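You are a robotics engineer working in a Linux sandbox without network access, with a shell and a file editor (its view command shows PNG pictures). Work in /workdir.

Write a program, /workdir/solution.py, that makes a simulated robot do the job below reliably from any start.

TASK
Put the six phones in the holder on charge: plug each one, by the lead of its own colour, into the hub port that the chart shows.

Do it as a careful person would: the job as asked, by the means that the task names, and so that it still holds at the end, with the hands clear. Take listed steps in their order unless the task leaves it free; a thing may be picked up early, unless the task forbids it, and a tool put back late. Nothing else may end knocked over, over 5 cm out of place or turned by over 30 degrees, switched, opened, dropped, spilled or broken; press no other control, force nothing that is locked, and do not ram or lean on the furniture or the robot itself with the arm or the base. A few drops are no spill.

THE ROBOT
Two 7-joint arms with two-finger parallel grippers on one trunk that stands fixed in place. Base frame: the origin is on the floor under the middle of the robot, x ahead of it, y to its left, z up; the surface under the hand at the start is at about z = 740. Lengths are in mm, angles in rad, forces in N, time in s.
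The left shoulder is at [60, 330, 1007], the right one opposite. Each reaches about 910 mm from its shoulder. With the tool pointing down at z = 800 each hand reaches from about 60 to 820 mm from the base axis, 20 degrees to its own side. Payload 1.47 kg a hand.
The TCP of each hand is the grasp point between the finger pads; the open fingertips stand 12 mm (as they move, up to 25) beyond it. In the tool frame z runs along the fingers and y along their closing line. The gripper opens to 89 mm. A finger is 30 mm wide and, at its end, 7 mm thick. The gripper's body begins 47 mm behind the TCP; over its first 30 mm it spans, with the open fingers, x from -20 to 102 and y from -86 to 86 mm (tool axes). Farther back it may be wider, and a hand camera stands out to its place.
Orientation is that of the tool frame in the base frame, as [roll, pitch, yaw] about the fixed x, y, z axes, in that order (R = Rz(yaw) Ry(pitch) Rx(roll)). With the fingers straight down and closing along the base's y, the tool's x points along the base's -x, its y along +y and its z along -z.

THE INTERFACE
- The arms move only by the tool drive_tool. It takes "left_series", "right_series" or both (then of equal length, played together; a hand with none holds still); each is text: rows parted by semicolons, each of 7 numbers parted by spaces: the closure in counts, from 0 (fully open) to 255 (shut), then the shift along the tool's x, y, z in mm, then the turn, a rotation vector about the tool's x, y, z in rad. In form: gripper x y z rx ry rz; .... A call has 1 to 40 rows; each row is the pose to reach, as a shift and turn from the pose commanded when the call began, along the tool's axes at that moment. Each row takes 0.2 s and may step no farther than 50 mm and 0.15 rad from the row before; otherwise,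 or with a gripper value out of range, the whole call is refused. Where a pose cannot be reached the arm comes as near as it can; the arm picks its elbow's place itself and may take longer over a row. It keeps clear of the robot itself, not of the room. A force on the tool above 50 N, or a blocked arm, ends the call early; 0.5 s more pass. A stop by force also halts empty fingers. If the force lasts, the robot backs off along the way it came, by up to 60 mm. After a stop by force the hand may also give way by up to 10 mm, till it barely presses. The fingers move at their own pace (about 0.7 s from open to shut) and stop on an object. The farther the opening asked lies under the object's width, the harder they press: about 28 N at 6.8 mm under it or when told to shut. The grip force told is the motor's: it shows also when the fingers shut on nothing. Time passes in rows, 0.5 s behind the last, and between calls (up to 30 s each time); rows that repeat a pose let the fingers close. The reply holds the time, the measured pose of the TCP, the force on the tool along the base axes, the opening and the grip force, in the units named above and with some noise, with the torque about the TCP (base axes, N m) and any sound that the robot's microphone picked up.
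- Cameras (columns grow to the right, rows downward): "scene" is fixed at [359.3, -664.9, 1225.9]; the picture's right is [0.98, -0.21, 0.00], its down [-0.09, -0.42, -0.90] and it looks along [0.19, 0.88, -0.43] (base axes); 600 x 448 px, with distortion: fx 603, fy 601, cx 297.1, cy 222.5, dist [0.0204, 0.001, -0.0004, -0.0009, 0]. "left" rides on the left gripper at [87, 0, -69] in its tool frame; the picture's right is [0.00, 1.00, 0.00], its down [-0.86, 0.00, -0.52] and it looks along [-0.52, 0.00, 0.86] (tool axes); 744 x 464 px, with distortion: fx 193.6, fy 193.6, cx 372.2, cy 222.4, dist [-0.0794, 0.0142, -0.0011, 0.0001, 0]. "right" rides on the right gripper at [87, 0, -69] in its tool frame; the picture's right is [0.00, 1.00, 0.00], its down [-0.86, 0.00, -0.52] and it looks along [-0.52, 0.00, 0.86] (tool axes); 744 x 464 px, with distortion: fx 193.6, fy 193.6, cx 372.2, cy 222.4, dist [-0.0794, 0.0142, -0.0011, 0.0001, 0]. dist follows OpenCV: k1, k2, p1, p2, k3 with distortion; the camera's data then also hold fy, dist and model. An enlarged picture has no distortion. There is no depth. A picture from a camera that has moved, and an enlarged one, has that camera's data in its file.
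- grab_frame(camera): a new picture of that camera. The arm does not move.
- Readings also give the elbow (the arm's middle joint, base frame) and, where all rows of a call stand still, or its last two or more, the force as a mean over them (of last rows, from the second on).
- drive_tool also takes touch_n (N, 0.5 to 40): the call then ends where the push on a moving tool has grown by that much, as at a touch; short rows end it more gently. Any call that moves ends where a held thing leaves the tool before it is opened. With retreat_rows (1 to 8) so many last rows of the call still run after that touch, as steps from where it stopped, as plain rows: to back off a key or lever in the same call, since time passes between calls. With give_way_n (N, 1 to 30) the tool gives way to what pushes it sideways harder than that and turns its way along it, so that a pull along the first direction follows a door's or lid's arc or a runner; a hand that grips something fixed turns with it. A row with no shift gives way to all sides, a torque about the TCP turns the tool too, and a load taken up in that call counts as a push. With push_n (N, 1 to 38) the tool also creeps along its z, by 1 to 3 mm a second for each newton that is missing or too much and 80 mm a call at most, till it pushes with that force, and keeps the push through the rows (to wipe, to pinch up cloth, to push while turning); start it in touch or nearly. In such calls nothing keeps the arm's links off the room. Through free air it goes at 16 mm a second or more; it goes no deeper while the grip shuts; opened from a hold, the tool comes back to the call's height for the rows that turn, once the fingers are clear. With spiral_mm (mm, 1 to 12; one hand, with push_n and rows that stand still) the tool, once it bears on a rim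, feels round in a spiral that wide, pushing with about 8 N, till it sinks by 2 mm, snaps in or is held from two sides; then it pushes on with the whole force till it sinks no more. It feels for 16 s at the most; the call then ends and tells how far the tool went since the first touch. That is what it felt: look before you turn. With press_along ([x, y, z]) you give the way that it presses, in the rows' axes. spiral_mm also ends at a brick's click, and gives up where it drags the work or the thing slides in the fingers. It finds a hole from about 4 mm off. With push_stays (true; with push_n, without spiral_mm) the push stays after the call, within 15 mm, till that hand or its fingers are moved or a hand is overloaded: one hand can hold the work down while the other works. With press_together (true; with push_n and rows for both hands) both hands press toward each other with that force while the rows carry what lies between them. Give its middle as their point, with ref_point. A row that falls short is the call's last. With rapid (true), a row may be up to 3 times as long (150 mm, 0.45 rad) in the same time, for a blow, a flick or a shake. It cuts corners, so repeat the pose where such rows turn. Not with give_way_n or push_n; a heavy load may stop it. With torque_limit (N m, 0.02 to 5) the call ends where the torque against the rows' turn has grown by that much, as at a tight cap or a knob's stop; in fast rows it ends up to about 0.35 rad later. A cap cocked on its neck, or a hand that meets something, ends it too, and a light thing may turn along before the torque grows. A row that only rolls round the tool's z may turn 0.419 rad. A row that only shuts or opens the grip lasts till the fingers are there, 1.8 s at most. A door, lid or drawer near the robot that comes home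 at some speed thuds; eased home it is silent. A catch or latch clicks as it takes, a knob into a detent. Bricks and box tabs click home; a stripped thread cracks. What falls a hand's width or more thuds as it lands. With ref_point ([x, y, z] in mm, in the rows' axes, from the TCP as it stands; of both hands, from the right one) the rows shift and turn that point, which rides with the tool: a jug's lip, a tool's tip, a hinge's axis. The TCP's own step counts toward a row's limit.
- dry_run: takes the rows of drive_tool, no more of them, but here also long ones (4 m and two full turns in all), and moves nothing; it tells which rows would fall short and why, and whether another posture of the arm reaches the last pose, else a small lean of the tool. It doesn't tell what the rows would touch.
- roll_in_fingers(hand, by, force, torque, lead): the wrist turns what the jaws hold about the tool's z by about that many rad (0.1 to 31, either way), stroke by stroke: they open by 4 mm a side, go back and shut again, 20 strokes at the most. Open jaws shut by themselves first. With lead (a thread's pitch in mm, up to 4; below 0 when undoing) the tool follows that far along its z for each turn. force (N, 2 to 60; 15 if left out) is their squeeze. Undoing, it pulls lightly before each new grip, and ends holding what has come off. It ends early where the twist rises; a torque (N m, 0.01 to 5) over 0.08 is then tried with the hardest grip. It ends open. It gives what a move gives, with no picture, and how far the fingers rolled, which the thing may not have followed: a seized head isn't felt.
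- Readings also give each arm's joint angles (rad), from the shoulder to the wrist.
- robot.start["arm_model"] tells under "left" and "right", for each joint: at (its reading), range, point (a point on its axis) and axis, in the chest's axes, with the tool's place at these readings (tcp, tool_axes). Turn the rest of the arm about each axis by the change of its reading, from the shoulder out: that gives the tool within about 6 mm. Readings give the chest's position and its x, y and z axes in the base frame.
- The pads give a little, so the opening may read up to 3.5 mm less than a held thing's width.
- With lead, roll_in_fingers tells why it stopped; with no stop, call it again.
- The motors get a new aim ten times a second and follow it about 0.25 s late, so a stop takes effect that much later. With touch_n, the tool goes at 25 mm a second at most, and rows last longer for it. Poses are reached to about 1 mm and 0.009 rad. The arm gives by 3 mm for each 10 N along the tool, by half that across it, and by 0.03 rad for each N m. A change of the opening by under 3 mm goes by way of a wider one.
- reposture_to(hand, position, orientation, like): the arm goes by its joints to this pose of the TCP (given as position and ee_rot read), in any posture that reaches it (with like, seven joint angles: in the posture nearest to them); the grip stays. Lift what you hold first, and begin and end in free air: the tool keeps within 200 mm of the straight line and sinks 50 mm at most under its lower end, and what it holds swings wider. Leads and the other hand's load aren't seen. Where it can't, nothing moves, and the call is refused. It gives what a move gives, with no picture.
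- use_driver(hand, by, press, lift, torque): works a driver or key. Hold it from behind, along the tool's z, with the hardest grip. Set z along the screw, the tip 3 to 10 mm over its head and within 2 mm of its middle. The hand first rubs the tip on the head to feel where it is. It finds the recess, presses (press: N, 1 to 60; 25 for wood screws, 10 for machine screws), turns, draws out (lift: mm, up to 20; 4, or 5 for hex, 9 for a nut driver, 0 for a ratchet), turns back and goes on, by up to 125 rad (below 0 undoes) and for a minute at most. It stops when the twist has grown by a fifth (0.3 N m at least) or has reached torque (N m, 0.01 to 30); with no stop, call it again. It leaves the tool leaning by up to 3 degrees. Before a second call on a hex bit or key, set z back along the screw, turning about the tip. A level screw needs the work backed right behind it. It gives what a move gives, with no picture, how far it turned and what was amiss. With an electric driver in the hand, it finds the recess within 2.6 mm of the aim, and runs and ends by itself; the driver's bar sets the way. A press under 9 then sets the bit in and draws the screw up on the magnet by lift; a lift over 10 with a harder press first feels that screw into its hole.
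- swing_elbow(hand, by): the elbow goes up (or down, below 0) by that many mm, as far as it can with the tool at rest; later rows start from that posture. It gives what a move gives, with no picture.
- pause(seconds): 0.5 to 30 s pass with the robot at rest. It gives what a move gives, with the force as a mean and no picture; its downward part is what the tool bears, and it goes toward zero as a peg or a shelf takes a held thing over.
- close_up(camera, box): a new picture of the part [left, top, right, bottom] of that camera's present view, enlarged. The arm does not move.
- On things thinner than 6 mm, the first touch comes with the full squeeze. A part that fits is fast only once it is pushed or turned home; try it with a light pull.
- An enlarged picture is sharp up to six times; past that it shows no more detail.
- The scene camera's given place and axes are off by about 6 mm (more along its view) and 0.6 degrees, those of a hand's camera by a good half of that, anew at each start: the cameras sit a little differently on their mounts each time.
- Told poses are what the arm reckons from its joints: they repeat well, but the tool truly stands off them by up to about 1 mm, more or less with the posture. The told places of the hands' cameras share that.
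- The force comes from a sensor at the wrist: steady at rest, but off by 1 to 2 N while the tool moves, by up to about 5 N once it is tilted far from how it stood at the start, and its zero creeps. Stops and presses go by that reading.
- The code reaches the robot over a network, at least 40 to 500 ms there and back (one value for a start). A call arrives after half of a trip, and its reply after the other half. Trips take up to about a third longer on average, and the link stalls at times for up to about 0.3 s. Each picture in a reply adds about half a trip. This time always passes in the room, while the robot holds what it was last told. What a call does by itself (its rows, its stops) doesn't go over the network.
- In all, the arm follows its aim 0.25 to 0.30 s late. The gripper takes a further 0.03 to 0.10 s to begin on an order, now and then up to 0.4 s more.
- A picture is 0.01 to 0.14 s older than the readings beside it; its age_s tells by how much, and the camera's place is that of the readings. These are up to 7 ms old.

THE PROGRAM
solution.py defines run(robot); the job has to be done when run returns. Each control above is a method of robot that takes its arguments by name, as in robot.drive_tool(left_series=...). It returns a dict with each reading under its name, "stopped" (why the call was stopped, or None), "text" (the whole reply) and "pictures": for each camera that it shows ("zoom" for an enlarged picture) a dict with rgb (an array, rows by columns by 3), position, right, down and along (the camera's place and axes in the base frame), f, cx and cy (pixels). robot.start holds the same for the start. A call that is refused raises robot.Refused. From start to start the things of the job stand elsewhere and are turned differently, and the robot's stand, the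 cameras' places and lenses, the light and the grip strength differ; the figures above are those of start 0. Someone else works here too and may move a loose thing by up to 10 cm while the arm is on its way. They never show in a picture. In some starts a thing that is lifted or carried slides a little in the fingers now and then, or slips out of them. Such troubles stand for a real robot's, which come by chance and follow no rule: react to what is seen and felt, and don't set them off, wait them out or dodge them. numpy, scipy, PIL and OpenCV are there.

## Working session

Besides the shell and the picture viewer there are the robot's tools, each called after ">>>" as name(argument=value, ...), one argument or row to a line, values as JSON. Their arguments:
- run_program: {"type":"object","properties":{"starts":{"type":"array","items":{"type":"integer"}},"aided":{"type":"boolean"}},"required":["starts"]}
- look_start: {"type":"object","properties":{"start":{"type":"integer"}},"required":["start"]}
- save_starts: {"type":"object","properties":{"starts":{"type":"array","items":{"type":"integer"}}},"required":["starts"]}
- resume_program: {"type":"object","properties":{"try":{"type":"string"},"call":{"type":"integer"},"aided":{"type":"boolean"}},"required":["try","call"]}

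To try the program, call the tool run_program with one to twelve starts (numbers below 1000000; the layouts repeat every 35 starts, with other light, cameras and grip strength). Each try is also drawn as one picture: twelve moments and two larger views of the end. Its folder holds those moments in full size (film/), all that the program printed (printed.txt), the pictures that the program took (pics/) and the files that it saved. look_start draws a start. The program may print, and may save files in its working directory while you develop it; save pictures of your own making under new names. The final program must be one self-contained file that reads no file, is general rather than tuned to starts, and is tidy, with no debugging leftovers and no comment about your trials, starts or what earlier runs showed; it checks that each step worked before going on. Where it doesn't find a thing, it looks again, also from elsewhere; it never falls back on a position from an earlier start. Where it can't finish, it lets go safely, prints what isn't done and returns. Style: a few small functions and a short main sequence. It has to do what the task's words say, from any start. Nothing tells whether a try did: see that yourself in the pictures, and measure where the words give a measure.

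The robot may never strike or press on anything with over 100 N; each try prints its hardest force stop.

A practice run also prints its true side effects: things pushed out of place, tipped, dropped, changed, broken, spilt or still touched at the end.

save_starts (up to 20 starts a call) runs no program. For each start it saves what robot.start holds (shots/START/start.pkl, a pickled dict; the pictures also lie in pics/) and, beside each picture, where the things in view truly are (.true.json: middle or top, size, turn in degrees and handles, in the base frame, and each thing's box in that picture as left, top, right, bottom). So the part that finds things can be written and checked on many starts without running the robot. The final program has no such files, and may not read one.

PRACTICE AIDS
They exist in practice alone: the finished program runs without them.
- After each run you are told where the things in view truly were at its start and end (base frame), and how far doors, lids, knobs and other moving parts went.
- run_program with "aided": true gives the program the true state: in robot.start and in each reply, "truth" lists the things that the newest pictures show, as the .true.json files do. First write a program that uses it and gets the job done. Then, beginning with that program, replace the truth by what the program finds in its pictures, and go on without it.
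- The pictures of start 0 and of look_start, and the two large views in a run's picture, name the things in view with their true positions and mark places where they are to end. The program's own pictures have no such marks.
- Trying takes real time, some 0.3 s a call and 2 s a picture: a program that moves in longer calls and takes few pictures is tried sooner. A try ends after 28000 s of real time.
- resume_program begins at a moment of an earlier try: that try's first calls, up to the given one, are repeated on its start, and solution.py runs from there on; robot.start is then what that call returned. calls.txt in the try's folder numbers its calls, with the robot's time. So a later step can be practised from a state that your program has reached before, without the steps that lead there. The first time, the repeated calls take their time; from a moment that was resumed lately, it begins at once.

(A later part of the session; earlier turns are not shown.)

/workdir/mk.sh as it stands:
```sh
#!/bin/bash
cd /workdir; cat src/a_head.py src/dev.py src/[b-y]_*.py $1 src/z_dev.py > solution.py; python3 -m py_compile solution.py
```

```bash
cd /workdir; cat src/f_survey.py src/g_pick.py src/y_main.py src/z_dev.py
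```

```text
def park(hand):
    """Takes the hand up and out of the way."""
    place = hand.bench.hub + [-140, 290 * hand.sign, 260]
    if np.linalg.norm(hand.p - place) > 20:
        rise(hand)
        hand.travel(place, frame([0.2, 0, -1], X))


def rise(hand, height=TABLE + 175):
    if hand.p[2] < height:
        hand.move(np.array([*hand.p[:2], height]), step=25)


def sight_hub(hands):
    """A first place for the hub, from the pictures at the start or else from above the table."""
    hub, score = max((find_hub(View(hand.lens, hand)) for hand in hands), key=lambda found: found[1])
    for eye in ([480, 0, 1080], [420, -100, 1120], [540, 60, 1120]):
        if score < 0.62 and hands[0].aim(np.array(eye), np.array([*eye[:2], TABLE])):
            hub, score = find_hub(hands[0].look(around(np.array([*eye[:2], TABLE]), 400, 400, 0)))
    return hub if score >= 0.62 else None


def calibrate(hand):
    """Finds the camera's mount and colour cast, and the hub, from three views of the ports; returns the first."""
    bench, views, side = hand.bench, [], hand.sign * Y
    for eye, target, up in ((-60 * X + 70 * side + 200 * Z, -60 * X + 70 * side, X),
                            (-110 * X + 20 * side + 190 * Z, 30 * X + 20 * side, X),
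                            (-100 * X + 60 * side + 190 * Z, 40 * X + 60 * side, -X)):
        if hand.aim(bench.hub + eye, bench.hub + target, up):
            views.append(hand.look(around(bench.hub - 15 * X, 35, 125, 0)))
    if not views:
        return None
    hand.white = hub_white(views[0], bench.hub)
    for view in views:
        view.white = hand.white
    mount, hub, heading, count = fit_ports(views, bench.hub)
    if count < 9:
        return None
    hand.mount, bench.hub = mount, hub
    bench.heading = heading if abs(heading) > 0.02 else 0.0
    bench.update()
    return views[0].place(mount)


def survey_phones(hand, wanted):
    """The sockets of the phones on the hand's side, from as many views as it takes."""
    hub, views, phones = hand.bench.hub, [], {}
    for x, y in ((130, 50), (130, 150), (100, 100), (150, 0)):
        if len(phones) < wanted and hand.aim(hub + [x, y * hand.sign, 290], hub + [x + 30, y * hand.sign, 0]):
            views.append(hand.look(around(hub + [160, 110 * hand.sign, 95], 20, 115, 0)))
            phones = {c: s for c, s in find_phones(views, hub).items() if (s[0][1] - hub[1]) * hand.sign > 0}
    return phones


def survey_chart(hand, hub_view):
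    """The port for each colour."""
    bench = hand.bench
    for eye in ([0, 0, 290], [40, -50, 320], [-40, 30, 260]):
        if hand.aim(bench.hub + eye, bench.hub + [330, 0, 50]):
            chart = hand.look(bench.hub + np.array([[290, 280, 80], [290, -280, 80], [370, 0, 370]]))
            ports = read_chart(chart, hub_view, bench.hub + PORTS @ turn(Z * bench.heading).T)
            if ports:
                return ports
    return {}


def search(lead):
    """The lead's small plug where it lies; else its wide one, if that is loose; or None."""
    hand, hub, kinds = lead.hand, lead.hand.bench.hub, [end.kind for end in lead.loose]
    worth = lambda plug: plug.score - 0.3 * (plug.kind is WIDE) - 0.2 * sum(np.linalg.norm(plug.at - at) < 12 for at in lead.tried)
    found = []
    for x, y in ((40, 160), (70, 290), (70, 30), (-70, 220), (-70, 20)):
        spot = hub + [x, y * hand.sign, -30]
        if max(map(worth, found), default=0) < 0.55 and hand.aim(spot + 300 * Z, spot - 40 * X):
            view = hand.look(around(spot + 30 * X, 130, 170, 0))
            plugs = lying_plugs(view, hand.bench, lead.colour, kinds)
            dump(f'{tag()}_search_{lead.colour}', view, plugs=plugs); note('search', x, y, [brief(p) for p in plugs[:3]]) #DEV
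            found += [plug for plug in plugs if plug.score > 0.45]
    return max(found, key=worth, default=None)


# A grip: how far back from the plug's body, the camera over the lead (1) or over the tip (-1), its lean and roll.
Grip = namedtuple("Grip", "back way lean roll")
ROLLS = (0, 0.12, -0.12, 0.24, -0.24)
FIRM_GRIPS = [Grip(0, 1, lean, roll) for roll in ROLLS for lean in (0.21, 0.32, 0.45)]
TURNED_GRIPS = [Grip(0, -1, lean, roll) for roll in ROLLS for lean in (0, 0.25)]
NECK_GRIPS = [Grip(back, way, lean, roll) for back in (27, 50) for roll in ROLLS for way in (1, -1) for lean in (0, 0.25)]
CLIMB = 150 * Z


def grip_pose(plug, grip):
    """The TCP's pose for a lying plug: leaning over its lead, with the fingers short of its front."""
    R = turn(X * grip.roll) @ frame([np.sin(grip.lean), 0, -np.cos(grip.lean)], -grip.way * X)
    corners = around(24 * Z, 15, gap(plug, grip) / 2 + 6, 0) @ R.T
    p = [plug.kind.length / 2 - 3.5 - grip.back - corners[:, 0].max(), 24 * -R[1, 2], -spans(plug)[1] / 2 - corners[:, 2].min()]
    return middle_of(plug) + level_axes(plug) @ p, level_axes(plug) @ R


def gap(plug, grip):
    """How far the fingers are open when they come down."""
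    return 12 if grip.back else spans(plug)[0] + 6


def postures_for(hand, p, R, opening):
    """Postures from which the hand can come down to a low pose, if that is clear of everything."""
    middles, radii = hand_balls(p + np.outer([3, 30, 60, 90], Z), R, opening)
    if (distance(middles, hand.bench.boxes) - radii).min() < 1:
        return []
    return [q for q in hand.chain.postures(p + CLIMB, R, hand.bench.wall) if hand.reaches(p, R, q, 3, ARM)]


def approach(hand, plug, grips):
    """Takes the hand over a plug for the first of the grips that is clear of everything; returns that grip."""
    failures = 0
    for grip in grips:
        p, R = grip_pose(plug, grip)
        goals = postures_for(hand, p, R, gap(plug, grip))
        if goals and hand.travel(p + CLIMB, R, goals):
            note('grip', grip) #DEV
            hand.move(p + 45 * Z, R, step=30)
            return grip
        failures += bool(goals)
        if failures == 3:
            break
    raise Setback("the plug lies out of reach")


def close_look(lead, plug):
    """The plug as it shows from just above."""
    view = lead.hand.look(around(middle_of(plug), 36, 36, 0))
    middle = middle_of(plug) - (view.eye - plug.at) / (view.eye - plug.at)[2] * (spans(plug)[1] - plug.kind.thick) / 2
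    seen = settle(view, plug.colour, [end.kind for end in lead.loose], middle, level_axes(plug)[:, 0])
    dump(f'{tag()}_close_{plug.colour}', view, plugs=[seen]); note('close', brief(seen), 'moved', np.round(seen.at - plug.at, 1), truth_of(view, seen)) #DEV
    return seen


def reach_for(lead, plug, grips):
    """Brings the hand over a plug, anew if it lies otherwise than it seemed; returns the plug and the grip for it."""
    for _ in range(3):
        grip = approach(lead.hand, plug, grips)
        first, plug = plug, close_look(lead, plug)
        if plug.score < 0.4:
            break
        if np.linalg.norm(plug.at - first.at) < 12 and plug.axes[:, 0] @ first.axes[:, 0] > 0.9:
            return plug, grip
        rise(lead.hand)
    raise Setback("the plug does not lie where it seemed to")


def touch_down(hand, p, R, opening=None):
    """Lowers the fingers to the table; returns how much higher than expected they met something."""
    hand.move(p + 16 * Z, R, opening, step=20, rest=1)
    hand.move(p - 4 * Z, R, step=3, touch_n=3)
    early = hand.p[2] - p[2]
    hand.move(np.array([*p[:2], hand.p[2] + 0.7]))
    note('touch', round(early, 1)) #DEV
    return early


def close_on(hand, plug):
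    """Closes the fingers on a plug, which they turn square to them."""
    at, way = (hand.R.T @ v * [1, 0, 1] for v in (middle_of(plug) - hand.p, plug.axes[:, 0]))
    hand.move(opening=0, rest=1)
    note('width', hand.width) #DEV
    if hand.width > 2:
        hand.held = plug._replace(at=at + plug.kind.length / 2 * unit(way), axes=frame(np.cross(way, Y), way))
    hand.firm = -1.0 < hand.width - plug.kind.width < 0.6 and way[0] < 0


def release(hand):
    """Opens the fingers a little."""
    hand.held = None
    hand.move(opening=hand.width + 6, rest=1)


def put_down(hand):
    """Lays what the hand holds on the table at its side."""
    spot = hand.bench.hub + [40, 300 * hand.sign, 10]
    if hand.travel(spot + CLIMB, frame([0.2, 0, -1], X * np.sign(hand.held.axes[0, 0]))):
        hand.move(spot - 12 * Z, step=20)
    release(hand)
    rise(hand)


def fetch(lead):
    """Picks a lead up from the table: by its small plug, else by whatever can be had."""
    hand, alone = lead.hand, lead.port.done
    park(hand.other)
    hand.move(opening=30)
    plug = need(search(lead), "no plug is to be seen")
    need(not (alone and on_edge(plug)), "the plug lies on its edge")
    by_neck = any(np.linalg.norm(plug.at - at) < 12 for at in lead.tried)
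    lead.tried.append(plug.at)
    plug, grip = reach_for(lead, plug, FIRM_GRIPS if alone else (FIRM_GRIPS + TURNED_GRIPS) * (not by_neck) + NECK_GRIPS)
    early = touch_down(hand, *grip_pose(plug, grip), gap(plug, grip))
    close_on(hand, plug)
    hand.firm &= early < 4.5 and not grip.back
    if alone and not hand.firm:
        release(hand)
    rise(hand, hand.p[2] + CLIMB[2])
    need(hand.held, "the fingers missed the plug")
    if plug.kind is WIDE:
        hang(hand)
        put_down(hand)
        raise Setback("the small plug cannot be had")


def survey(hands):
    """Finds the hub, the phones and the chart, and lists the leads from the middle outward."""
    bench, phones = hands[0].bench, {}
    bench.hub = sight_hub(hands)
    bench.update()
    for hand in hands:
        park(hand.other)
        hub_view = calibrate(hand)
        phones[hand] = survey_phones(hand, 3)
    ports = survey_chart(hand, hub_view)
    leads = [Lead(hand, colour, ports[colour], *socket) for hand in hands for colour, socket in phones[hand].items()]
    bench.leads = sorted(leads, key=lambda lead: abs(lead.phone.at[1] - bench.hub[1] + 15))
    bench.update()


def run(robot):
    bench = Bench()
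    left, right = hands = [Hand(robot, side, bench) for side in ("left", "right")]
    left.other, right.other = right, left
    survey(hands)
    for patience in (4,):
        for lead in bench.leads[:LEADS]:
            connect(lead, patience)
    for hand in hands:
        park(hand)
    for lead in bench.leads:
        for end in lead.loose:
            note("Not done:", end, lead.trouble)
LEADS = 6 #DEV


_run = run
_CALLS = [0]
class _Count:
    def __init__(self, robot): self.r = robot; self.start = robot.start; self.Refused = robot.Refused
    def __getattr__(self, name):
        def call(**kw):
            out = getattr(self.r, name)(**kw); _CALLS[0] += 1
            if out.get('heard') and 'snap' != out['heard']: note('HEARD', out['heard'])
            return out
        return call
def run(robot):
    import traceback
    np.set_printoptions(precision=2, suppress=True, linewidth=250)
    try:
        _run(_Count(robot))
    except Exception:
        note(traceback.format_exc()); print('CRASH', traceback.format_exc().strip().split('\n')[-1][:200])
    note('END cpu', round(time.process_time()), 'real', round(time.time() - _T0))
```

```bash
cd /workdir; cat src/h_hang.py src/i_seat.py; cat tmp/mock.py
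```

```text
def station(hand):
    """Where a hand lets a plug hang for the other one, and the level way along which that one comes."""
    return hand.bench.hub + [-50, 150 * hand.sign, 55], turn(Z * 0.25 * hand.sign)[:, 0]


def hang(hand, turned=0.0):
    """Lifts what the hand holds until the lead hangs free, and brings its lower plug gently to the station."""
    spot, way = station(hand)
    way = turn(Z * turned) @ way
    R = frame(0.6 * way - 0.8 * Z, way * np.sign(hand.held.axes[0, 0]))
    top, chain, wall = spot + 60 * way + 410 * Z, hand.chain, hand.bench.wall
    upright = [q for q in chain.postures(top, R, wall) if abs(chain.elbow(q)[1]) > 200 and chain.elbow(q)[2] > 1200]
    for share in (0, 0.4, 0.7, 1):
        lift = np.array([*(hand.p + share * (top - hand.p))[:2], top[2]])
        low = lift - 160 * Z * (hand.p[2] < top[2] - 50)
        goals = [chain.inverse(low, R, q, wall)[0] for q in upright if all(hand.reaches(p, R, q, 3) for p in (lift, low))]
        if goals and hand.travel(low, R, goals):
            for p in (lift, top):
                hand.move(p, R, step=np.linalg.norm(p - hand.p) / 12.5 + 0.1)
            return
    raise Setback("the lead cannot be lifted")


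def air_pose(plug, back=0.0, lean=0.25):
    """The TCP's pose for a plug that points down, or so far before it: the fingers reach past it, short of its front."""
    R = frame([np.sin(lean), 0, -np.cos(lean)], -X)
    return plug.at + plug.axes @ ([-3, 0, back - 10] - R @ [-15, 0, 24]), plug.axes @ R


def seated(end):
    """An end's plug as it sits in its socket."""
    return Plug(end.colour, end.kind, end.at + Z, turn(Z * end.hand.bench.heading) @ frame(-X, -Z))


def bring(end, p, R):
    """Takes an end's hand to a pose, in a posture from which it gets to the socket; tells whether it got there."""
    hand = end.hand
    goals = [q for q in hand.chain.postures(p, R, hand.bench.wall) if hand.reaches(*air_pose(seated(end)), q, 10, ARM)]
    return hand.travel(p, R, goals)


def toward(plug, way):
    """The plug with that face as its top which looks against a level way."""
    if plug.kind is ROUND:
        return plug._replace(axes=frame(np.cross(plug.axes[:, 0], np.cross(plug.axes[:, 0], way)), plug.axes[:, 0]))
    return plug._replace(axes=plug.axes * ([1, 1, 1] if plug.axes[:, 2] @ way < 0 else [1, -1, -1]))


def await_plug(end):
    """The end's hand watches its hanging plug until that has stopped swinging; returns it with the view."""
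    hand, (spot, way) = end.hand, station(end.hand.other)
    hand.move(opening=50)
    need(bring(end, *air_pose(Plug(end.colour, end.kind, spot + 50 * Z, frame(-way, -Z)), 110)), "the station is out of reach")
    last = None
    for _ in range(10):
        view = hand.look(around(spot + 10 * Z, 40, 40, 70))
        plug = hanging_plug(view, end, spot, way)
        dump(f'{tag()}_hang_{end.colour}', view, plugs=[plug] if plug else [], spot=spot, way=way); note('hang', hand.reply['t'], plug and (np.round(plug.at - spot, 1), np.round(Rot.from_matrix(frame(-way, -Z).T @ toward(plug, way).axes).as_rotvec(), 2), round(plug.score, 2), truth_of(view, plug))) #DEV
        if plug and last and np.linalg.norm(np.cross(middle_of(plug) - middle_of(last), view.ray(plug.at))) < 1:
            return toward(plug, way), view
        last = plug
        hand.hear(hand.robot.pause(seconds=1.0))
    raise Setback("no plug hangs still at the station")


def take(end, plug, view):
    """The end's hand closes on its hanging plug, after a second look from near by; tells whether it could get at it."""
    hand, way = end.hand, station(end.hand.other)[1]
    leans = (lean for lean in (0.25, 0.4, 0.12) if hand.reaches(*air_pose(plug, 0, lean), hand.q, 5))
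    lean = next(leans, None)
    if lean is None or not hand.shift(*air_pose(plug, 40, lean)):
        return False
    near = hand.look(around(middle_of(plug), 22, 22, 28))
    plug = toward(fit_plug([view, near], fit_plug([near], plug, HANGING), HANGING), way)
    dump(f'{tag()}_near_{end.colour}', near, plugs=[plug]); note('near', lean, np.round(Rot.from_matrix(frame(-way, -Z).T @ plug.axes).as_rotvec(), 2), round(plug.score, 2), truth_of(near, plug)) #DEV
    need(plug.score > 0.45, "the two views of the plug do not agree")
    hand.move(*air_pose(plug, 0, lean), step=15, rest=1)
    close_on(hand, plug)
    if not hand.firm:
        release(hand)
        hand.move(hand.p - 60 * hand.R[:, 2], opening=50)
    return need(hand.firm, "the fingers missed the plug")


def hand_over(lead, end):
    """Lets the lead hang from the hand that holds it, and takes its free end with the other hand."""
    holder, turned = end.hand.other, 0.0
    way = station(holder)[1]
    for _ in range(3):
        hang(holder, turned)
        plug, view = await_plug(end)
        askew = np.arctan2(np.cross(way, -plug.axes[:, 2])[2], way @ -plug.axes[:, 2])
        if abs(askew) < 0.6 and take(end, plug, view):
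            return make_way(lead, holder)
        turned = ((turned - askew) * holder.sign + 2.3) % np.pi * holder.sign - 2.3 * holder.sign
    raise Setback("the hanging plug is out of reach")


def make_way(lead, holder):
    """With a plug in each hand: slackens the lead, and leaves room for the wide plug to go to its port."""
    taker = holder.other
    above = lead.port.at + [30, 125 * holder.sign, min(holder.p[2] - taker.p[2], 380) - 45]
    need(holder.shift(above, holder.R) or holder.travel(above, holder.R), "the lead cannot be slackened")
    if taker is lead.hand:
        need(taker.travel(lead.port.at + [-30, 230 * taker.sign, 170], frame(X - 0.25 * Z, Z)), "there is no room")


def in_hand(hand):
    """Looks whether the plug has slid in the fingers, and notes how it sits now."""
    held = hand.held
    hand.firm &= abs(hand.width - held.kind.width) < 1.3
    need(hand.firm, "the plug has turned in the fingers")
    guess = held._replace(at=hand.p + hand.R @ held.at, axes=hand.R @ held.axes)
    view = hand.look(around(middle_of(guess), 12, 12, 22))
    fits = [fit_plug([view], guess._replace(at=guess.at + shift * guess.axes[:, 0]), [2, 0.1, 1.5, 0.01, 0.04, 0.01], True)
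            for shift in (0, -5, 5)]
    seen = max(fits, key=lambda plug: plug.score - 0.04 * np.linalg.norm(plug.at - guess.at))
    dump(f'{tag()}_held_{held.colour}', view, plugs=[seen], guess=guess); note('held', round(seen.score, 2), 'moved', np.round(guess.axes.T @ (seen.at - guess.at), 1), np.round(Rot.from_matrix(guess.axes.T @ seen.axes).as_rotvec()[1], 2), truth_of(view, seen), '| prior', truth_of(view, guess)[-20:]) #DEV
    if seen.score > 0.5:
        hand.held = seen._replace(at=hand.R.T @ (seen.at - hand.p), axes=hand.R.T @ seen.axes)


def over(end, height, back=0):
    """The TCP's pose that holds an end's plug upright, with its tip so high over its socket and so far before it."""
    held = end.hand.held
    R = seated(end).axes @ held.axes.T
    return end.at + [-back, 0, height] - R @ (held.at + held.kind.tip * held.axes[:, 0]), R


def depth(end):
    """How far the plug's tip is below the rim of its socket."""
    return (over(end, 0)[0] - end.hand.p)[2]


def press(hand, force, **options):
    """Pushes the held plug down; tells whether it snapped in."""
    hand.move(push_n=force, press_along=(hand.R.T @ -Z).tolist(), **options)
    note('  press', force, hand.heard, [v for k, v in hand.reply.items() if 'first touch' in k], (hand.stopped or '')[30:90]) #DEV
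    return "snap" in hand.heard


def regrip(hand, higher):
    """Takes hold of a standing plug anew, somewhat higher."""
    place, held = hand.p + higher * Z, hand.held
    release(hand)
    for _ in range(2):
        hand.move(place)
    hand.held = held._replace(at=held.at + higher * held.axes[:, 0])
    hand.move(opening=0, rest=1)


def push_home(end):
    """Feels for the socket under the plug and pushes it in, with a new grip if need be; tells whether it sits."""
    hand = end.hand
    snapped = press(hand, 18, rest=2, spiral_mm=4)
    note('SEAT', end, round(depth(end), 1), hand.heard, [v for k, v in hand.reply.items() if 'first touch' in k], (hand.stopped or '')[30:90]) #DEV
    if snapped or depth(end) < 3.5:
        return snapped
    regrip(hand, 4)
    note('AGAIN', hand.width) #DEV
    return press(hand, 24, rest=10)


def seat(end):
    """Plugs in a plug that is held before its socket, if that socket shows free; tells whether it sits."""
    hand = end.hand
    hand.move(*over(end, 58), step=15)
    in_hand(hand)
    hand.move(*over(end, 16), step=20, rest=1)
    view = hand.look(around(end.at + 15 * Z, 10, 14, 20))
    at, score = find_socket(view, end.at, end.kind, end.face, [7, 4])
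    dump(f'{tag()}_socket_{end.colour}', view, socket=at); note('socket', np.round(at - end.at, 1), round(score, 2), 'HIDDEN' * (score < 0.75)) #DEV
    if score < 0.75:
        return False
    end.at = at
    for height in (4, 2):
        hand.move(*over(end, height))
    sits = push_home(end)
    dump(f'{tag()}_seated_{end.colour}', view := hand.look(around(end.at + 15 * Z, 10, 14, 20))); note(truth_of(view, hand.held)) #DEV
    return sits


def plug_in(end):
    """Plugs in the plug that an end's hand holds, and lets go of it."""
    hand = end.hand
    if not hand.firm:
        return put_down(hand)
    if not hand.other.held:
        park(hand.other)
    need(bring(end, *over(end, 58, 30)), "the socket is out of reach")
    end.done = any(seat(end) for _ in range(2))
    if end.done:
        release(hand)
    hand.move(hand.p + 16 * Z, step=8)
    hand.move(hand.p + [-60 * end.done, 0, 30], step=15)
    hand.bench.update()
    need(end.done, "the plug does not go in")


def unplug(end):
    """Takes a wide plug out of the hub again, so that its lead can be lifted by it."""
    hand = end.hand
    park(hand.other)
    plug = seated(end)
    hand.move(opening=plug.kind.width + 6)
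    p, R = air_pose(plug)
    need(hand.travel(p + [-60, 0, 40], R), "the hub is out of reach")
    for offset in ([-35, 0, 5], [0, 0, 0]):
        hand.move(p + offset, R, step=15, rest=1)
    close_on(hand, plug)
    end.done = False
    hand.bench.update()
    hand.move(p + 16 * Z, step=4)
    hand.move(p + [-30, 0, 150], step=25)
    need(hand.held, "the fingers missed the plug")


def advance(lead):
    """Does the next thing that a lead needs."""
    free = [end for end in lead.loose if not end.hand.held]
    note('=====', lead.colour, 'plug_in' if not free else 'hand_over' if len(free) < len(lead.loose) else 'fetch', lead.setbacks, lead.hand.reply['t'], 'call', _CALLS[0]) #DEV
    if not free:
        plug_in(lead.loose[0])
    elif len(free) < len(lead.loose):
        hand_over(lead, free[0])
    elif lead.port.done and lead.given_up:
        lead.given_up = False
        unplug(lead.port)
    else:
        lead.given_up = True
        fetch(lead)
        lead.given_up = False


def connect(lead, patience):
    """Works on a lead until both of its plugs sit, or until there have been so many setbacks."""
    while not lead.done and lead.setbacks < patience:
        try:
            advance(lead)
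        except Setback as setback:
            lead.setbacks, lead.trouble = lead.setbacks + 1, setback
            note('SETBACK', setback) #DEV
            for end in lead.ends:
                if not end.hand.held:
                    rise(end.hand)
        dump(f'{tag()}_scene', View(lead.hand.robot.grab_frame(camera='scene')['pictures']['scene'], lead.hand)) if lead.hand.held is None or lead.setbacks else 0 #DEV
    for end in lead.ends:
        if end.hand.held:
            put_down(end.hand)


"""kinematic dry run of the whole job with perfect sight: python3 tmp/mock.py [starts] [swap]"""
from dv import *
import json, time, re
LOG=[]; lib.note=lambda *a:LOG.append(' '.join(map(str,a))); lib.log=lambda *a:None; lib.dump=lambda *a,**k:None; lib.truth_of=lambda *a:''; lib._CALLS=[0]
ONLY=[a for a in sys.argv if a in PAINTS]
HUBS={14:(393,80),26:(493,130),27:(543,80),0:(543,130),30:(543,130),**{k:(493,80) for k in (2,9,12,13,15,17,24,25,29)}}
class Rb:
    class Refused(Exception): pass
    def __init__(s,st): s.start=pickle.load(open(f'/workdir/shots/{st}/start.pkl','rb')); s.r=dict(s.start); s.calls=0; s.gap=1e9; s.taut=0; s.worst=''
    def put(s,h,q,w=None):
        for qq in np.linspace(h.q,q,8):
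            a,ra=h.chain.balls(qq,20); b,rb=h.other.chain.balls(h.other.q,20); g=(np.linalg.norm(a[:,None]-b,axis=-1)-ra[:,None]-rb).min()
            if g<s.gap: s.gap=g; G=np.linalg.norm(a[:,None]-b,axis=-1)-ra[:,None]-rb; i,j=np.unravel_index(G.argmin(),G.shape); s.worst=[l.split()[2] for l in LOG if l.startswith('==')][-1:]+[h.side[0],int(i),int(j),s.lead and s.lead.port.done,a[i].round().tolist(),b[j].round().tolist()]
            p,R=h.chain.forward(qq)[:2]
            if s.lead:
                rears=[]
                for e in s.lead.ends:
                    if e.done: rears.append(e.at+50*Z)
                    elif e.hand.held:
                        pp,RR=(p,R) if e.hand is h else (e.hand.p,e.hand.R); rears.append(pp+RR@(e.hand.held.at-50*e.hand.held.axes[:,0]))
                if len(rears)==2 and not s.fresh: s.taut=max(s.taut,np.linalg.norm(rears[0]-rears[1]))
        if np.abs(q-h.q).max()>0.02: s.fresh=False
        s.r[h.side+'_position']=p; s.r[h.side+'_ee_rot']=Rot.from_matrix(R).as_euler('xyz'); s.r[h.side+'_joint angles']=q
        if w is not None: s.r[h.side+'_width']=w
        s.calls+=1; s.r['stopped']=None; s.r['heard']=''; return s.r
    def reposture_to(s,hand,position,like,orientation): return s.put(s.h[hand],np.array(like))
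    def pause(s,seconds): return s.r
    def grab_frame(s,camera): return {'pictures':{'scene':s.start['pictures']['scene']}}
    def drive_tool(s,**k):
        side='left' if 'left_series' in k else 'right'; h=s.h[side]; v=np.array(k[side+'_series'].split(';')[-1].split(),float)
        p,R=h.p+h.R@v[1:4],h.R@turn(v[4:]); q=h.q
        for _ in range(2): q,miss=h.chain.inverse(p,R,q,h.bench.wall)
        if miss>3 or not h.chain.legal(q): LOG.append(f'SHORT {side} {miss:.0f}')
        w=88.7*(1-v[0]/255)
        if v[0]==255:
            w=next(e.kind.width for e in s.lead.ends if e.hand is h)
            if h.width>w+2: s.fresh=True
        r=s.put(h,q,w)
        if 'push_n' in k: r['heard']='snap'
        return r
def job(st,swap=False):
    LOG.clear(); rb=Rb(st); b=Bench(); b.hub=np.array([*HUBS.get(st,(543,30)),775.]); L,Rr=[Hand(rb,s,b) for s in ('left','right')]; L.other,Rr.other=Rr,L; rb.h={'left':L,'right':Rr}; rb.lead=None
    for h in (L,Rr): h.hear(rb.put(h,h.q)); h.look=lambda *a:None
    b.leads=[Lead(L if y>0 else Rr,c,b.hub+PORTS[n-1],b.hub+[161,y,z],k) for c,k,y,z,n in (('yellow',FLAT,-37,100,3),('green',FLAT,37,100,4),('white',ROUND,-111,84,6),('blue',ROUND,111,84,1),('purple',FLAT,-185,100,5),('red',FLAT,185,100,2))]
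    b.update(); T={t['name']:t for f in glob.glob(f'/workdir/shots/{st}/pics/*.true.json') for t in (lambda t:t if isinstance(t,list) else t['things'])(json.load(open(f)))}
    def search(lead):
        if lead.port.done: return None
        t=T.get(f'{lead.colour} small plug') or dict(centre=T['purple charging lead']['centre']+np.array([120,-30,2]),yaw=-90)
        a=turn(Z*np.radians(t['yaw']+90)); pl=Plug(lead.colour,lead.phone.kind,np.array(t['centre'])+13*a[:,0],a,0.8)
        spot=b.hub+[40,160*lead.hand.sign,-30]; lead.hand.aim(spot+300*Z,spot-40*X); return pl
    lib.search=search; lib.close_look=lambda lead,p:p; lib.in_hand=lambda h:None; lib.find_socket=lambda v,at,*a:(at,1)
    class V:
        def ray(s,p): return X
    for h in (L,Rr): h.look=lambda *a:V()
    lib.hanging_plug=lambda v,end,spot,way:Plug(end.colour,end.kind,spot,frame(-way,-Z),0.8); lib.fit_plug=lambda v,p,*a:p
    co=lib.close_on
    def close_on(h,p):
        co(h,p)
        if swap and p.kind is not WIDE and abs(p.axes[2,0])<0.5: h.firm=False
    lib.close_on=close_on
    for h in (L,Rr): park(h)
    out=[]
    for lead in b.leads:
        if ONLY and lead.colour not in ONLY:
            for e in lead.ends: e.done=True
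            b.update(); continue
        rb.lead=lead; rb.gap=1e9; rb.taut=0; n=len(LOG); connect(lead,4)
        fl=[l[:44] for l in LOG[n:] if re.match('SETB|SHORT|NOTR|grip Grip.back=[1-9]|grip.*way=-1',l) and not (swap and 'no plug is' in l)]
        if fl or not lead.done or rb.gap<62 or rb.taut>335: out.append(f"{lead.colour}{'' if lead.done else ' FAILED'} gap {rb.gap:.0f} {rb.worst if rb.gap<62 else ''} taut {rb.taut:.0f} {sorted(set(fl))}")
    lib.close_on=co
    if 'log' in sys.argv: print('\n'.join(l[:170] for l in LOG))
    print(f'{st} {b.hub[:2]} calls {rb.calls}',*out,sep='\n    ' if out else ' ',flush=True)
if __name__=='__main__':
    import warnings; warnings.simplefilter('ignore')
    for st in [int(a) for a in sys.argv[1:] if a.isdigit()]: job(st,'swap' in sys.argv)
```

```bash
cd /workdir; ./mk.sh; ls runs | tail -12; ls runs/018_start9 | head -80 | tr '\n' ' '; cat tmp/v.py tmp/sc.py lg.py sm.py dv.py
```

```text
017_start12
017_start14
017_start3
017_start5
017_start9
018_start0
018_start1
018_start14
018_start26
018_start3
018_start9
019_start26
001_search_yellow.pkl 002_close_yellow.pkl 003_hang_yellow.pkl 004_hang_yellow.pkl 005_near_yellow.pkl 006_held_yellow.pkl 007_socket_yellow.pkl 008_seated_yellow.pkl 009_held_yellow.pkl 010_socket_yellow.pkl 011_seated_yellow.pkl 012_scene.pkl 013_search_green.pkl 014_close_green.pkl 015_hang_green.pkl 016_hang_green.pkl 017_near_green.pkl 018_held_green.pkl 019_socket_green.pkl 020_seated_green.pkl 021_held_green.pkl 022_socket_green.pkl 023_seated_green.pkl 024_scene.pkl 025_search_white.pkl 026_close_white.pkl 027_hang_white.pkl 028_hang_white.pkl 029_near_white.pkl 030_held_white.pkl 031_socket_white.pkl 032_seated_white.pkl 033_held_white.pkl 034_socket_white.pkl 035_seated_white.pkl 036_scene.pkl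 037_search_blue.pkl 038_close_blue.pkl 039_hang_blue.pkl 040_hang_blue.pkl 041_near_blue.pkl 042_held_blue.pkl 043_socket_blue.pkl 044_seated_blue.pkl 045_held_blue.pkl 046_socket_blue.pkl 047_seated_blue.pkl 048_scene.pkl 049_search_purple.pkl 050_close_purple.pkl 051_hang_purple.pkl 052_hang_purple.pkl 053_near_purple.pkl 054_held_purple.pkl 055_socket_purple.pkl 056_seated_purple.pkl 057_held_purple.pkl 058_socket_purple.pkl 059_seated_purple.pkl 060_scene.pkl 061_search_red.pkl 062_close_red.pkl 063_hang_red.pkl 064_hang_red.pkl 065_near_red.pkl 066_held_red.pkl 067_socket_red.pkl 068_seated_red.pkl 069_held_red.pkl 070_socket_red.pkl 071_seated_red.pkl 072_scene.pkl calls.txt film film.png log.txt pics printed.txt solution.py from dv import *
look(sys.argv[1],int(sys.argv[2]),float(sys.argv[3]),int(sys.argv[4]) if len(sys.argv)>4 else None)
"""scene dumps: python3 tmp/sc.py 018_start9 nc scale [from to step]"""
from dv import *
fs=sorted(glob.glob(f'/workdir/runs/{sys.argv[1]}/*_scene.pkl')); a=[int(x) for x in sys.argv[4:]]
if a: fs=[f for f in fs if a[0]<=int(os.path.basename(f)[:3])<=a[1]][::a[2] if len(a)>2 else 1]
montage([load(f).rgb[40:400,130:560] for f in fs],int(sys.argv[2]),float(sys.argv[3]),[os.path.basename(f)[:3] for f in fs]); print(len(fs))
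"""compact log: python3 lg.py 018_start14 from_call [nsections]"""
import sys,re
L=open(f'/workdir/runs/{sys.argv[1]}/log.txt').read().split('===== ')
i=next(i for i,p in enumerate(L) if re.match(rf'.* call {sys.argv[2]}\n',p))
for p in L[i:i+int(sys.argv[3]) if len(sys.argv)>3 else i+1]:
    for l in p.split('\n'):
        if l.startswith('REFUSED'): l='REFUSED'
        l=re.sub(r' rt=\d+','',l); l=re.sub(r'err=(\[.*?\])? (\[.*?\])? F',lambda m:('err='+m[1]+' ' if m[1] and max(abs(float(x)) for x in m[1][1:-1].split())>2 else '')+'F',l)
        if 'q' not in sys.argv: l=re.sub(r' q=\[.*?\]( \[.*?\])?','',l)
        l=re.sub(r"'press_along': \[.*?\]",'',l); l=re.sub(r'\[ +','[',l); l=re.sub(' +',' ',l).replace(' {}','')
        if l.strip(): print(l[:200])
"""summary of a run: python3 sm.py 018 [start ...] [-v]"""
import sys,glob,re
run=sys.argv[1]; v='-v' in sys.argv; want=[a for a in sys.argv[2:] if a!='-v']
for d in sorted(glob.glob(f'/workdir/runs/{run}_start*'),key=lambda d:int(d.split('start')[1].split('_')[0])):
    st=d.split('start')[1]
    if want and st not in want: continue
    try: L=open(d+'/log.txt').read()
    except OSError: print(st,'no log'); continue
    parts=L.split('===== '); out=[]
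    flags=lambda p:[k+(f'x{p.count(k)}' if p.count(k)>1 else '') for k in ('NOROUTE','NOTRAVEL','AGAIN','Traceback','HIDDEN','passed its limit','Grip(back=27','Grip(back=50','way=-1') if k in p]+re.findall(r'^HEARD (.*)',p,re.M)+re.findall(r'^SETBACK (.*)',p,re.M)
    if flags(parts[0]): out.append('survey:'+','.join(flags(parts[0])))
    for p in parts[1:]:
        m=re.match(r"(\w+) (\w+) (\d+) ([\d.]+) call (\d+)",p)
        f=flags(p); fa=lambda r:re.findall(r,p,re.M); seats=fa(r'^SEAT.* the (\w+) (-?[\d.]+) (\w*) '); ns=p.count('\nsearch'); nh=p.count('\nhang')
        if v or f or ns>2 or nh>4 or any(s[2]!='snap' for s in seats):
            bits=[f'srch{ns}']*(ns>0)+[f'hang{nh}']*(nh>0)+fa(r'^close \w+ (\w+ \[.*?\] yaw=\S+ dip=\S+ roll=\S+ s=\S+)')+['t='+x for x in fa(r'^touch (\S+)')]+['near '+x for x in fa(r'^near (\S+ \[.*?\] \S+)')]+['w='+x for x in fa(r'^width (\S+)')]+['held '+x for x in fa(r'^held (\S+ moved \[.*?\] \S+)')]+['sock '+x for x in fa(r'^socket (\[.*?\] \S+)')]+[' '.join(s) for s in seats]
            out.append(re.sub(' +',' ',f"{m[1]} {m[2]}@{m[5]} "+' '.join(bits)+' | '*bool(f)+'; '.join(f)))
    print(f'## {st}: snaps', len(re.findall(r'^  press \d+ .*snap',L,re.M)), 'refusals', L.count('REFUSED'), *re.findall(r'^END.*',L,re.M), *re.findall(r"^Not done: the (\w+) lead's plug for the (\w+)",L,re.M)); [print('   ',o[:260]) for o in out]
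import pickle, glob, sys, os, numpy as np, cv2, importlib.util
sys.path.insert(0,'/workdir')
src=''.join(open(f).read() for f in ['/workdir/src/a_head.py','/workdir/src/dev.py']+sorted(glob.glob('/workdir/src/[b-y]_*.py')))
open('/workdir/tmp/lib.py','w').write(src)
sys.path.insert(0,'/workdir/tmp')
from lib import *
import lib
np.set_printoptions(precision=2,suppress=True,linewidth=170)
def load(f):
    d=pickle.load(open(f,'rb')); v=View.__new__(View); v.white=np.full(3,210.); v.paints={}; v.__dict__.update(d)
    v.rgb=cv2.imdecode(d['rgb'],1)[...,::-1].copy(); v.name=os.path.basename(f)[:-4]; return v
def montage(ims,nc,sc=1.0,names=None,out='/workdir/tmp/a.png'):
    H=max(i.shape[0] for i in ims); W=max(i.shape[1] for i in ims); t=[]
    for k,i in enumerate(ims):
        if i.ndim==2: i=np.dstack([i]*3)
        c=np.zeros((H,W,3),np.uint8); c[:i.shape[0],:i.shape[1]]=i
        c=cv2.resize(c,None,fx=sc,fy=sc,interpolation=cv2.INTER_AREA if sc<1 else cv2.INTER_CUBIC)
        if names: cv2.putText(c,str(names[k]),(3,14),0,0.5,(255,255,0),1)
        t.append(c)
    while len(t)%nc: t.append(np.zeros_like(t[0]))
    cv2.imwrite(out,np.vstack([np.hstack(t[j:j+nc]) for j in range(0,len(t),nc)])[...,::-1])
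def show(files,nc,sc):
    vs=[load(f) for f in files]; montage([v.rgb for v in vs],nc,sc,[v.name for v in vs])
def calib(v,d,side):
    m,h,W=pickle.load(open('/workdir/tmp/cal.pkl','rb'))[d,side]; v.white=W; v.place(m); v.hub=h; return v
def draw(v,plug,im=None,col=(255,0,255)):
    im=v.rgb.copy() if im is None else im
    pts,_=outline(v,plug)
    for u in v.project(plug.at+np.vstack([pts,[[plug.kind.tip,0,0]]])@plug.axes.T): cv2.circle(im,tuple(np.round(u*16).astype(int)),16,col,-1,cv2.LINE_AA,4)
    return im
KINDS={k.name:k for k in (WIDE,FLAT,ROUND)}
def P(t): return Plug(t[0],KINDS[t[1]],*t[2:])
def drawn(f):
    v=load(f); im=v.rgb.copy()
    for t in getattr(v,'plugs',[]): draw(v,P(t),im)
    if hasattr(v,'socket'): cv2.drawMarker(im,tuple(np.round(v.project(v.socket)).astype(int)),(255,0,255),0,12)
    return im
def look(pat,nc,sc,crop=None):
    fs=sorted(f for p in pat.split() for f in glob.glob('/workdir/runs/'+p+'.pkl'))
    montage([drawn(f)[:,crop:744-crop] if crop else drawn(f) for f in fs],nc,sc,[f.split('/')[-2].split('start')[1]+':'+os.path.basename(f)[:-4] for f in fs])
```

View /workdir/runs/018_start9/film.png

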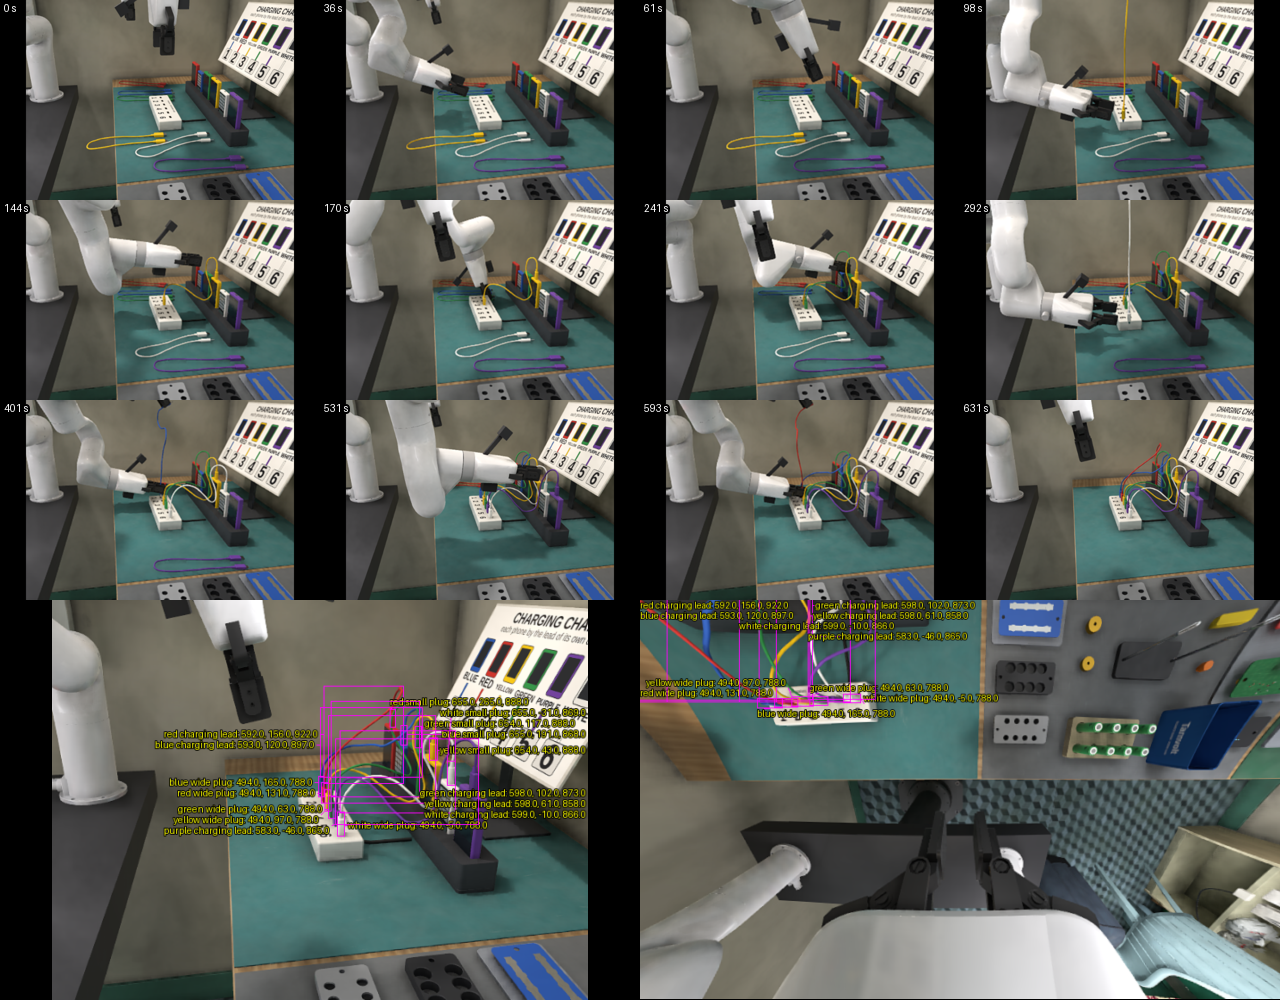

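```bash
cd /workdir; export PYTHONPATH=$PYTHONPATH:/workdir:/workdir/tmp; python3 sm.py 018 | cut -c1-200
```

```text
## 0: snaps 11 refusals 13 END cpu 60 real 2307 ('white', 'phone')
    white plug_in@213 held 0.33 moved [-1. 0. -1.2] 0.01 held 0.36 moved [-5.1 -0. 0.5] -0.02 sock [ 0.8 -0.8 0. ] 0.5 sock [ 7. -0.4 0. ] 0.3 | HIDDENx2; the plug does not go in
    white plug_in@226 held 0.28 moved [-1.2 0. -1.5] 0.01 held 0.32 moved [-1. 0. -0.9] 0.0 sock [ 1. -1.2 0. ] 0.4 sock [7. 0.6 0. ] 0.34 | HIDDENx2; the plug does not go in
    white plug_in@238 held 0.35 moved [-1.5 0. -1.1] -0.0 held 0.36 moved [-5.1 0. 0.6] -0.02 sock [ 0.6 -0.6 0. ] 0.52 sock [7. 0.6 0. ] 0.31 | HIDDENx2; the plug does not go in
    white plug_in@250 held 0.26 moved [-1.2 0. -1.3] 0.01 held 0.34 moved [-0.9 0. -0.8] 0.0 sock [ 1. -1. 0.] 0.47 sock [ 1. -0.6 0. ] 0.57 | HIDDENx2; the plug does not go in
    blue hand_over@281 | thud; a plug slipped out of the fingers
    blue hand_over@296 hang5 near 0.25 [-0.29 -0.1 0.1 ] 0.78 w=16.0
    purple plug_in@388 held 0.52 moved [ 2.3 -0. 1.1] 0.04 held 0.54 moved [ 0.8 -0. 1.1] 0.01 sock [-0.4 -0.8 0. ] 0.9 sock [ 0. -0.2 0. ] 0.59 hub 14.2 | AGAIN; HIDDEN; pop; the plug does not go in
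    purple plug_in@410 held 0.56 moved [-0. -0. 0.1] 0.0 held 0.57 moved [-0.2 0. -0.3] 0.0 sock [0.6 0.2 0. ] 0.6 sock [-0.4 -0.2 0. ] 0.81 hub 15.7 snap | HIDDEN
    red fetch@445 srch1 | the plug lies out of reach
    red fetch@452 srch1 | the plug lies out of reach
    red fetch@456 srch2 wide [735.7 424. 743.3] yaw=23 dip=1 roll=0 s=0.86 t=0.9 w=16.3 | the small plug cannot be had
## 1: snaps 9 refusals 8 END cpu 75 real 2272 ('white', 'hub') ('white', 'phone') ('purple', 'hub') ('purple', 'phone')
    yellow plug_in@65 held 0.67 moved [0.1 0. 0.1] -0.0 held 0.68 moved [-0.3 -0. -0.2] -0.0 sock [ 1.4 -1.4 0. ] 0.69 sock [ 1.4 -2. 0. ] 0.78 hub 9.9 snap | HIDDEN
    white hand_over@181 hang2 | thud; a plug slipped out of the fingers
    white fetch@196 srch1 round [ 504. -111.3 745.1] yaw=84 dip=-1 roll=-1 s=0.14 | the plug does not lie where it seemed to
    white fetch@209 srch4 | the plug lies out of reach
    white fetch@219 srch5 wide [ 565.2 -115.4 747.7] yaw=-150 dip=2 roll=0 s=0.77 t=-2.8 w=16.0 | way=-1; the small plug cannot be had
    purple plug_in@353 held 0.17 moved [-1. 0. -1.2] 0.01 sock [-0.2 0. 0. ] 1.0 phone 58.2 | a plug slipped out of the fingers
    purple fetch@373 srch1 | thud; the plug lies out of reach
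    purple fetch@378 w=16.0 | pop
    purple hand_over@390 hang5 near 0.25 [ 0.09 -0.54 0.51] 0.81 w=13.2 | NOROUTEx3; NOTRAVEL; there is no room
    purple plug_in@422 | NOTRAVELx2; the socket is out of reach
## 3: snaps 8 refusals 12 END cpu 99 real 4213 ('blue', 'phone') ('purple', 'hub') ('purple', 'phone') ('red', 'hub') ('red', 'phone')
    yellow hand_over@49 hang5 near 0.25 [ 0.14 0.08 -0.7 ] 0.65 w=16.0
    white fetch@168 srch1 round [ 614.8 -224.3 746.3] yaw=5 dip=-1 roll=1 s=0.77 t=3.8 w=0.0 | the fingers missed the plug
    white fetch@185 srch2 round [ 615.4 -223.9 745.9] yaw=7 dip=-2 roll=1 s=0.79 t=3.6 w=6.1 | Grip(back=27
    white hand_over@202 | thud; a plug slipped out of the fingers
    blue plug_in@316 held 0.06 moved [0.7 0. 0.4] 0.0 held 0.42 moved [ 6.6 -0. 2. ] -0.01 sock [-0.6 -0.4 0. ] 0.86 sock [-0.4 0.4 0. ] 0.85 phone 70.4 phone 74.7 | AGAINx2; the plug does not go in
    blue plug_in@351 held 0.07 moved [-0.8 -0. -0.5] -0.0 held 0.36 moved [6.2 0. 1.5] -0.01 sock [ 0. -0.2 0. ] 0.82 sock [ 0.6 -0.2 0. ] 0.8 phone 78.4 phone 78.4 | AGAINx2; the plug does not go in
    blue plug_in@381 held 0.38 moved [ 2.2 -0. 2.8] -0.02 held 0.38 moved [ 1.9 -0. 2.5] -0.02 sock [-0.4 0.4 0. ] 0.79 sock [0.2 0.2 0. ] 0.79 phone 78.2 phone 77.7 | AGAINx2; the plug does not go in
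    blue plug_in@411 held 0.33 moved [ 0.9 -0. 1.2] -0.01 held 0.38 moved [-0.6 -0. -0.7] 0.0 sock [ 0. -0.2 0. ] 0.79 sock [-0.2 -0.4 0. ] 0.92 phone 78.2 phone 78.3 | AGAINx2; the plug does not go i
    purple fetch@449 srch1 flat [ 732.2 -253. 744. ] yaw=-11 dip=0 roll=1 s=0.83 t=1.5 w=0.0 | NOROUTEx2; the fingers missed the plug
    purple fetch@462 srch5 | the plug lies out of reach
    purple fetch@474 srch5 flat [ 734.9 -246.3 745.2] yaw=-8 dip=1 roll=-0 s=0.81 t=0.2 w=2.5 | Grip(back=27
    purple hand_over@497 hang6 near 0.25 [ 0.11 -0.02 0.2 ] 0.66 w=16.0
    purple fetch@551 srch1 | the plug lies on its edge
    purple fetch@558 w=16.0 | pop
    purple hand_over@572 hang2 near 0.25 [-0.11 -0.35 0.34] 0.71 w=15.2 | the fingers missed the plug
    red fetch@599 srch1 flat [526.3 320.8 745.1] yaw=18 dip=-0 roll=-1 s=0.66 t=6.3 w=0.0 | the fingers missed the plug
    red fetch@618 srch5 flat [527.7 318.6 744.3] yaw=20 dip=1 roll=-0 s=0.67 t=0.8 w=6.1 | Grip(back=27
    red hand_over@643 hang16 | no plug hangs still at the station
    red hand_over@698 hang9 | the hanging plug is out of reach
    red hand_over@732 hang10 | NOROUTEx2; no plug hangs still at the station
## 9: snaps 12 refusals 4 END cpu 45 real 1623
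## 14: snaps 12 refusals 5 END cpu 63 real 2563
    yellow plug_in@77 held 0.47 moved [-1.4 -0. -1.3] 0.0 held 0.47 moved [-2. -0. -1.7] 0.0 sock [ 0.6 -0.4 0. ] 0.99 sock [-0.2 0. 0. ] 0.99 phone 1.0 phone 9.2 snap
    green fetch@102 srch1 flat [495.9 150.5 743.7] yaw=13 dip=0 roll=1 s=0.18 | the plug does not lie where it seemed to
    green fetch@114 srch1 flat [496.2 150.4 743.8] yaw=13 dip=0 roll=-0 s=0.80 t=4.9 w=5.5 | Grip(back=27; a plug slipped out of the fingers
    green fetch@132 srch2 wide [487.9 185.6 745. ] yaw=13 dip=1 roll=-0 s=0.84 t=0.6 w=16.0 | the small plug cannot be had
    green hand_over@187 hang5 near 0.25 [ 0.18 -0.13 -0.56] 0.63 w=15.5
    white fetch@249 srch1 round [ 421. -165. 746.] yaw=16 dip=-1 roll=-0 s=0.80 t=0.9 w=10.0 | pop
    white plug_in@297 held 0.18 moved [-1.7 -0. -1.2] -0.0 held 0.35 moved [-6.5 -0. -1. ] -0.0 sock [1. 0. 0.] 0.99 sock [-0.6 0.2 0. ] 0.99 phone 2.9 phone 16.9 | a plug slipped out of the fingers
    white fetch@325 srch1 round [418.4 -99.9 743. ] yaw=-72 dip=8 roll=0 s=0.44 t=1.4 w=10.0 | thud
    white plug_in@339 held 0.26 moved [ 0.8 -0. -0. ] 0.03 sock [0.4 0.2 0. ] 1.0 phone 10.3 | AGAIN
## 26: snaps 9 refusals 44 END cpu 53 real 2010 ('green', 'hub') ('green', 'phone') ('red', 'phone')
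    green hand_over@108 | NOTRAVEL; the station is out of reach
    green hand_over@129 hang3 near 0.25 [-0.01 0.3 0.22] 0.22 | the two views of the plug do not agree
    green hand_over@145 hang2 near 0.25 [-0.05 0.23 0.11] 0.29 | the two views of the plug do not agree
    green hand_over@157 hang10 | NOTRAVEL; thud; no plug hangs still at the station
    white fetch@190 srch1 round [ 545.7 -108.5 745.9] yaw=-8 dip=-1 roll=-0 s=0.76 t=0.7 w=9.9 | NOTRAVEL
    blue fetch@248 srch3 round [487.3 336.8 746.1] yaw=-14 dip=-1 roll=-0 s=0.80 t=0.7 w=9.9
    purple fetch@314 srch1 flat [ 523.5 -192.9 744.6] yaw=-27 dip=1 roll=0 s=0.81 t=0.2 w=12.7 | pop
    red plug_in@417 held 0.45 moved [-0.3 -0. -0.6] 0.01 held 0.57 moved [-0.8 -0. -1. ] 0.01 sock [-1. -0.2 0. ] 0.71 sock [-0.8 -0.2 0. ] 0.7 | HIDDENx2; the plug does not go in
    red plug_in@433 held 0.5 moved [0.3 0. 0.2] -0.0 held 0.58 moved [ 0.2 0. -0.1] 0.0 sock [-0.8 0. 0. ] 0.7 sock [-0.8 0. 0. ] 0.7 | HIDDENx2; the plug does not go in
    red plug_in@445 held 0.55 moved [0.1 0. 0.2] -0.0 held 0.56 moved [-0.3 0. -0.5] 0.0 sock [-0.8 0. 0. ] 0.7 sock [-1. 0. 0.] 0.7 | HIDDENx2; the plug does not go in
    red plug_in@457 held 0.54 moved [0.4 0. 0.4] -0.0 held 0.54 moved [-0. 0. -0.2] 0.0 sock [-1. -0.2 0. ] 0.7 sock [-0.8 -0.2 0. ] 0.7 | HIDDENx2; the plug does not go in
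```

```bash
cd /workdir; export PYTHONPATH=$PYTHONPATH:/workdir:/workdir/tmp; python3 tmp/v.py "018_start9/0[0-3]*_held* 018_start9/0[0-3]*_socket*" 4 0.9 190
```

```text
(no output)
```

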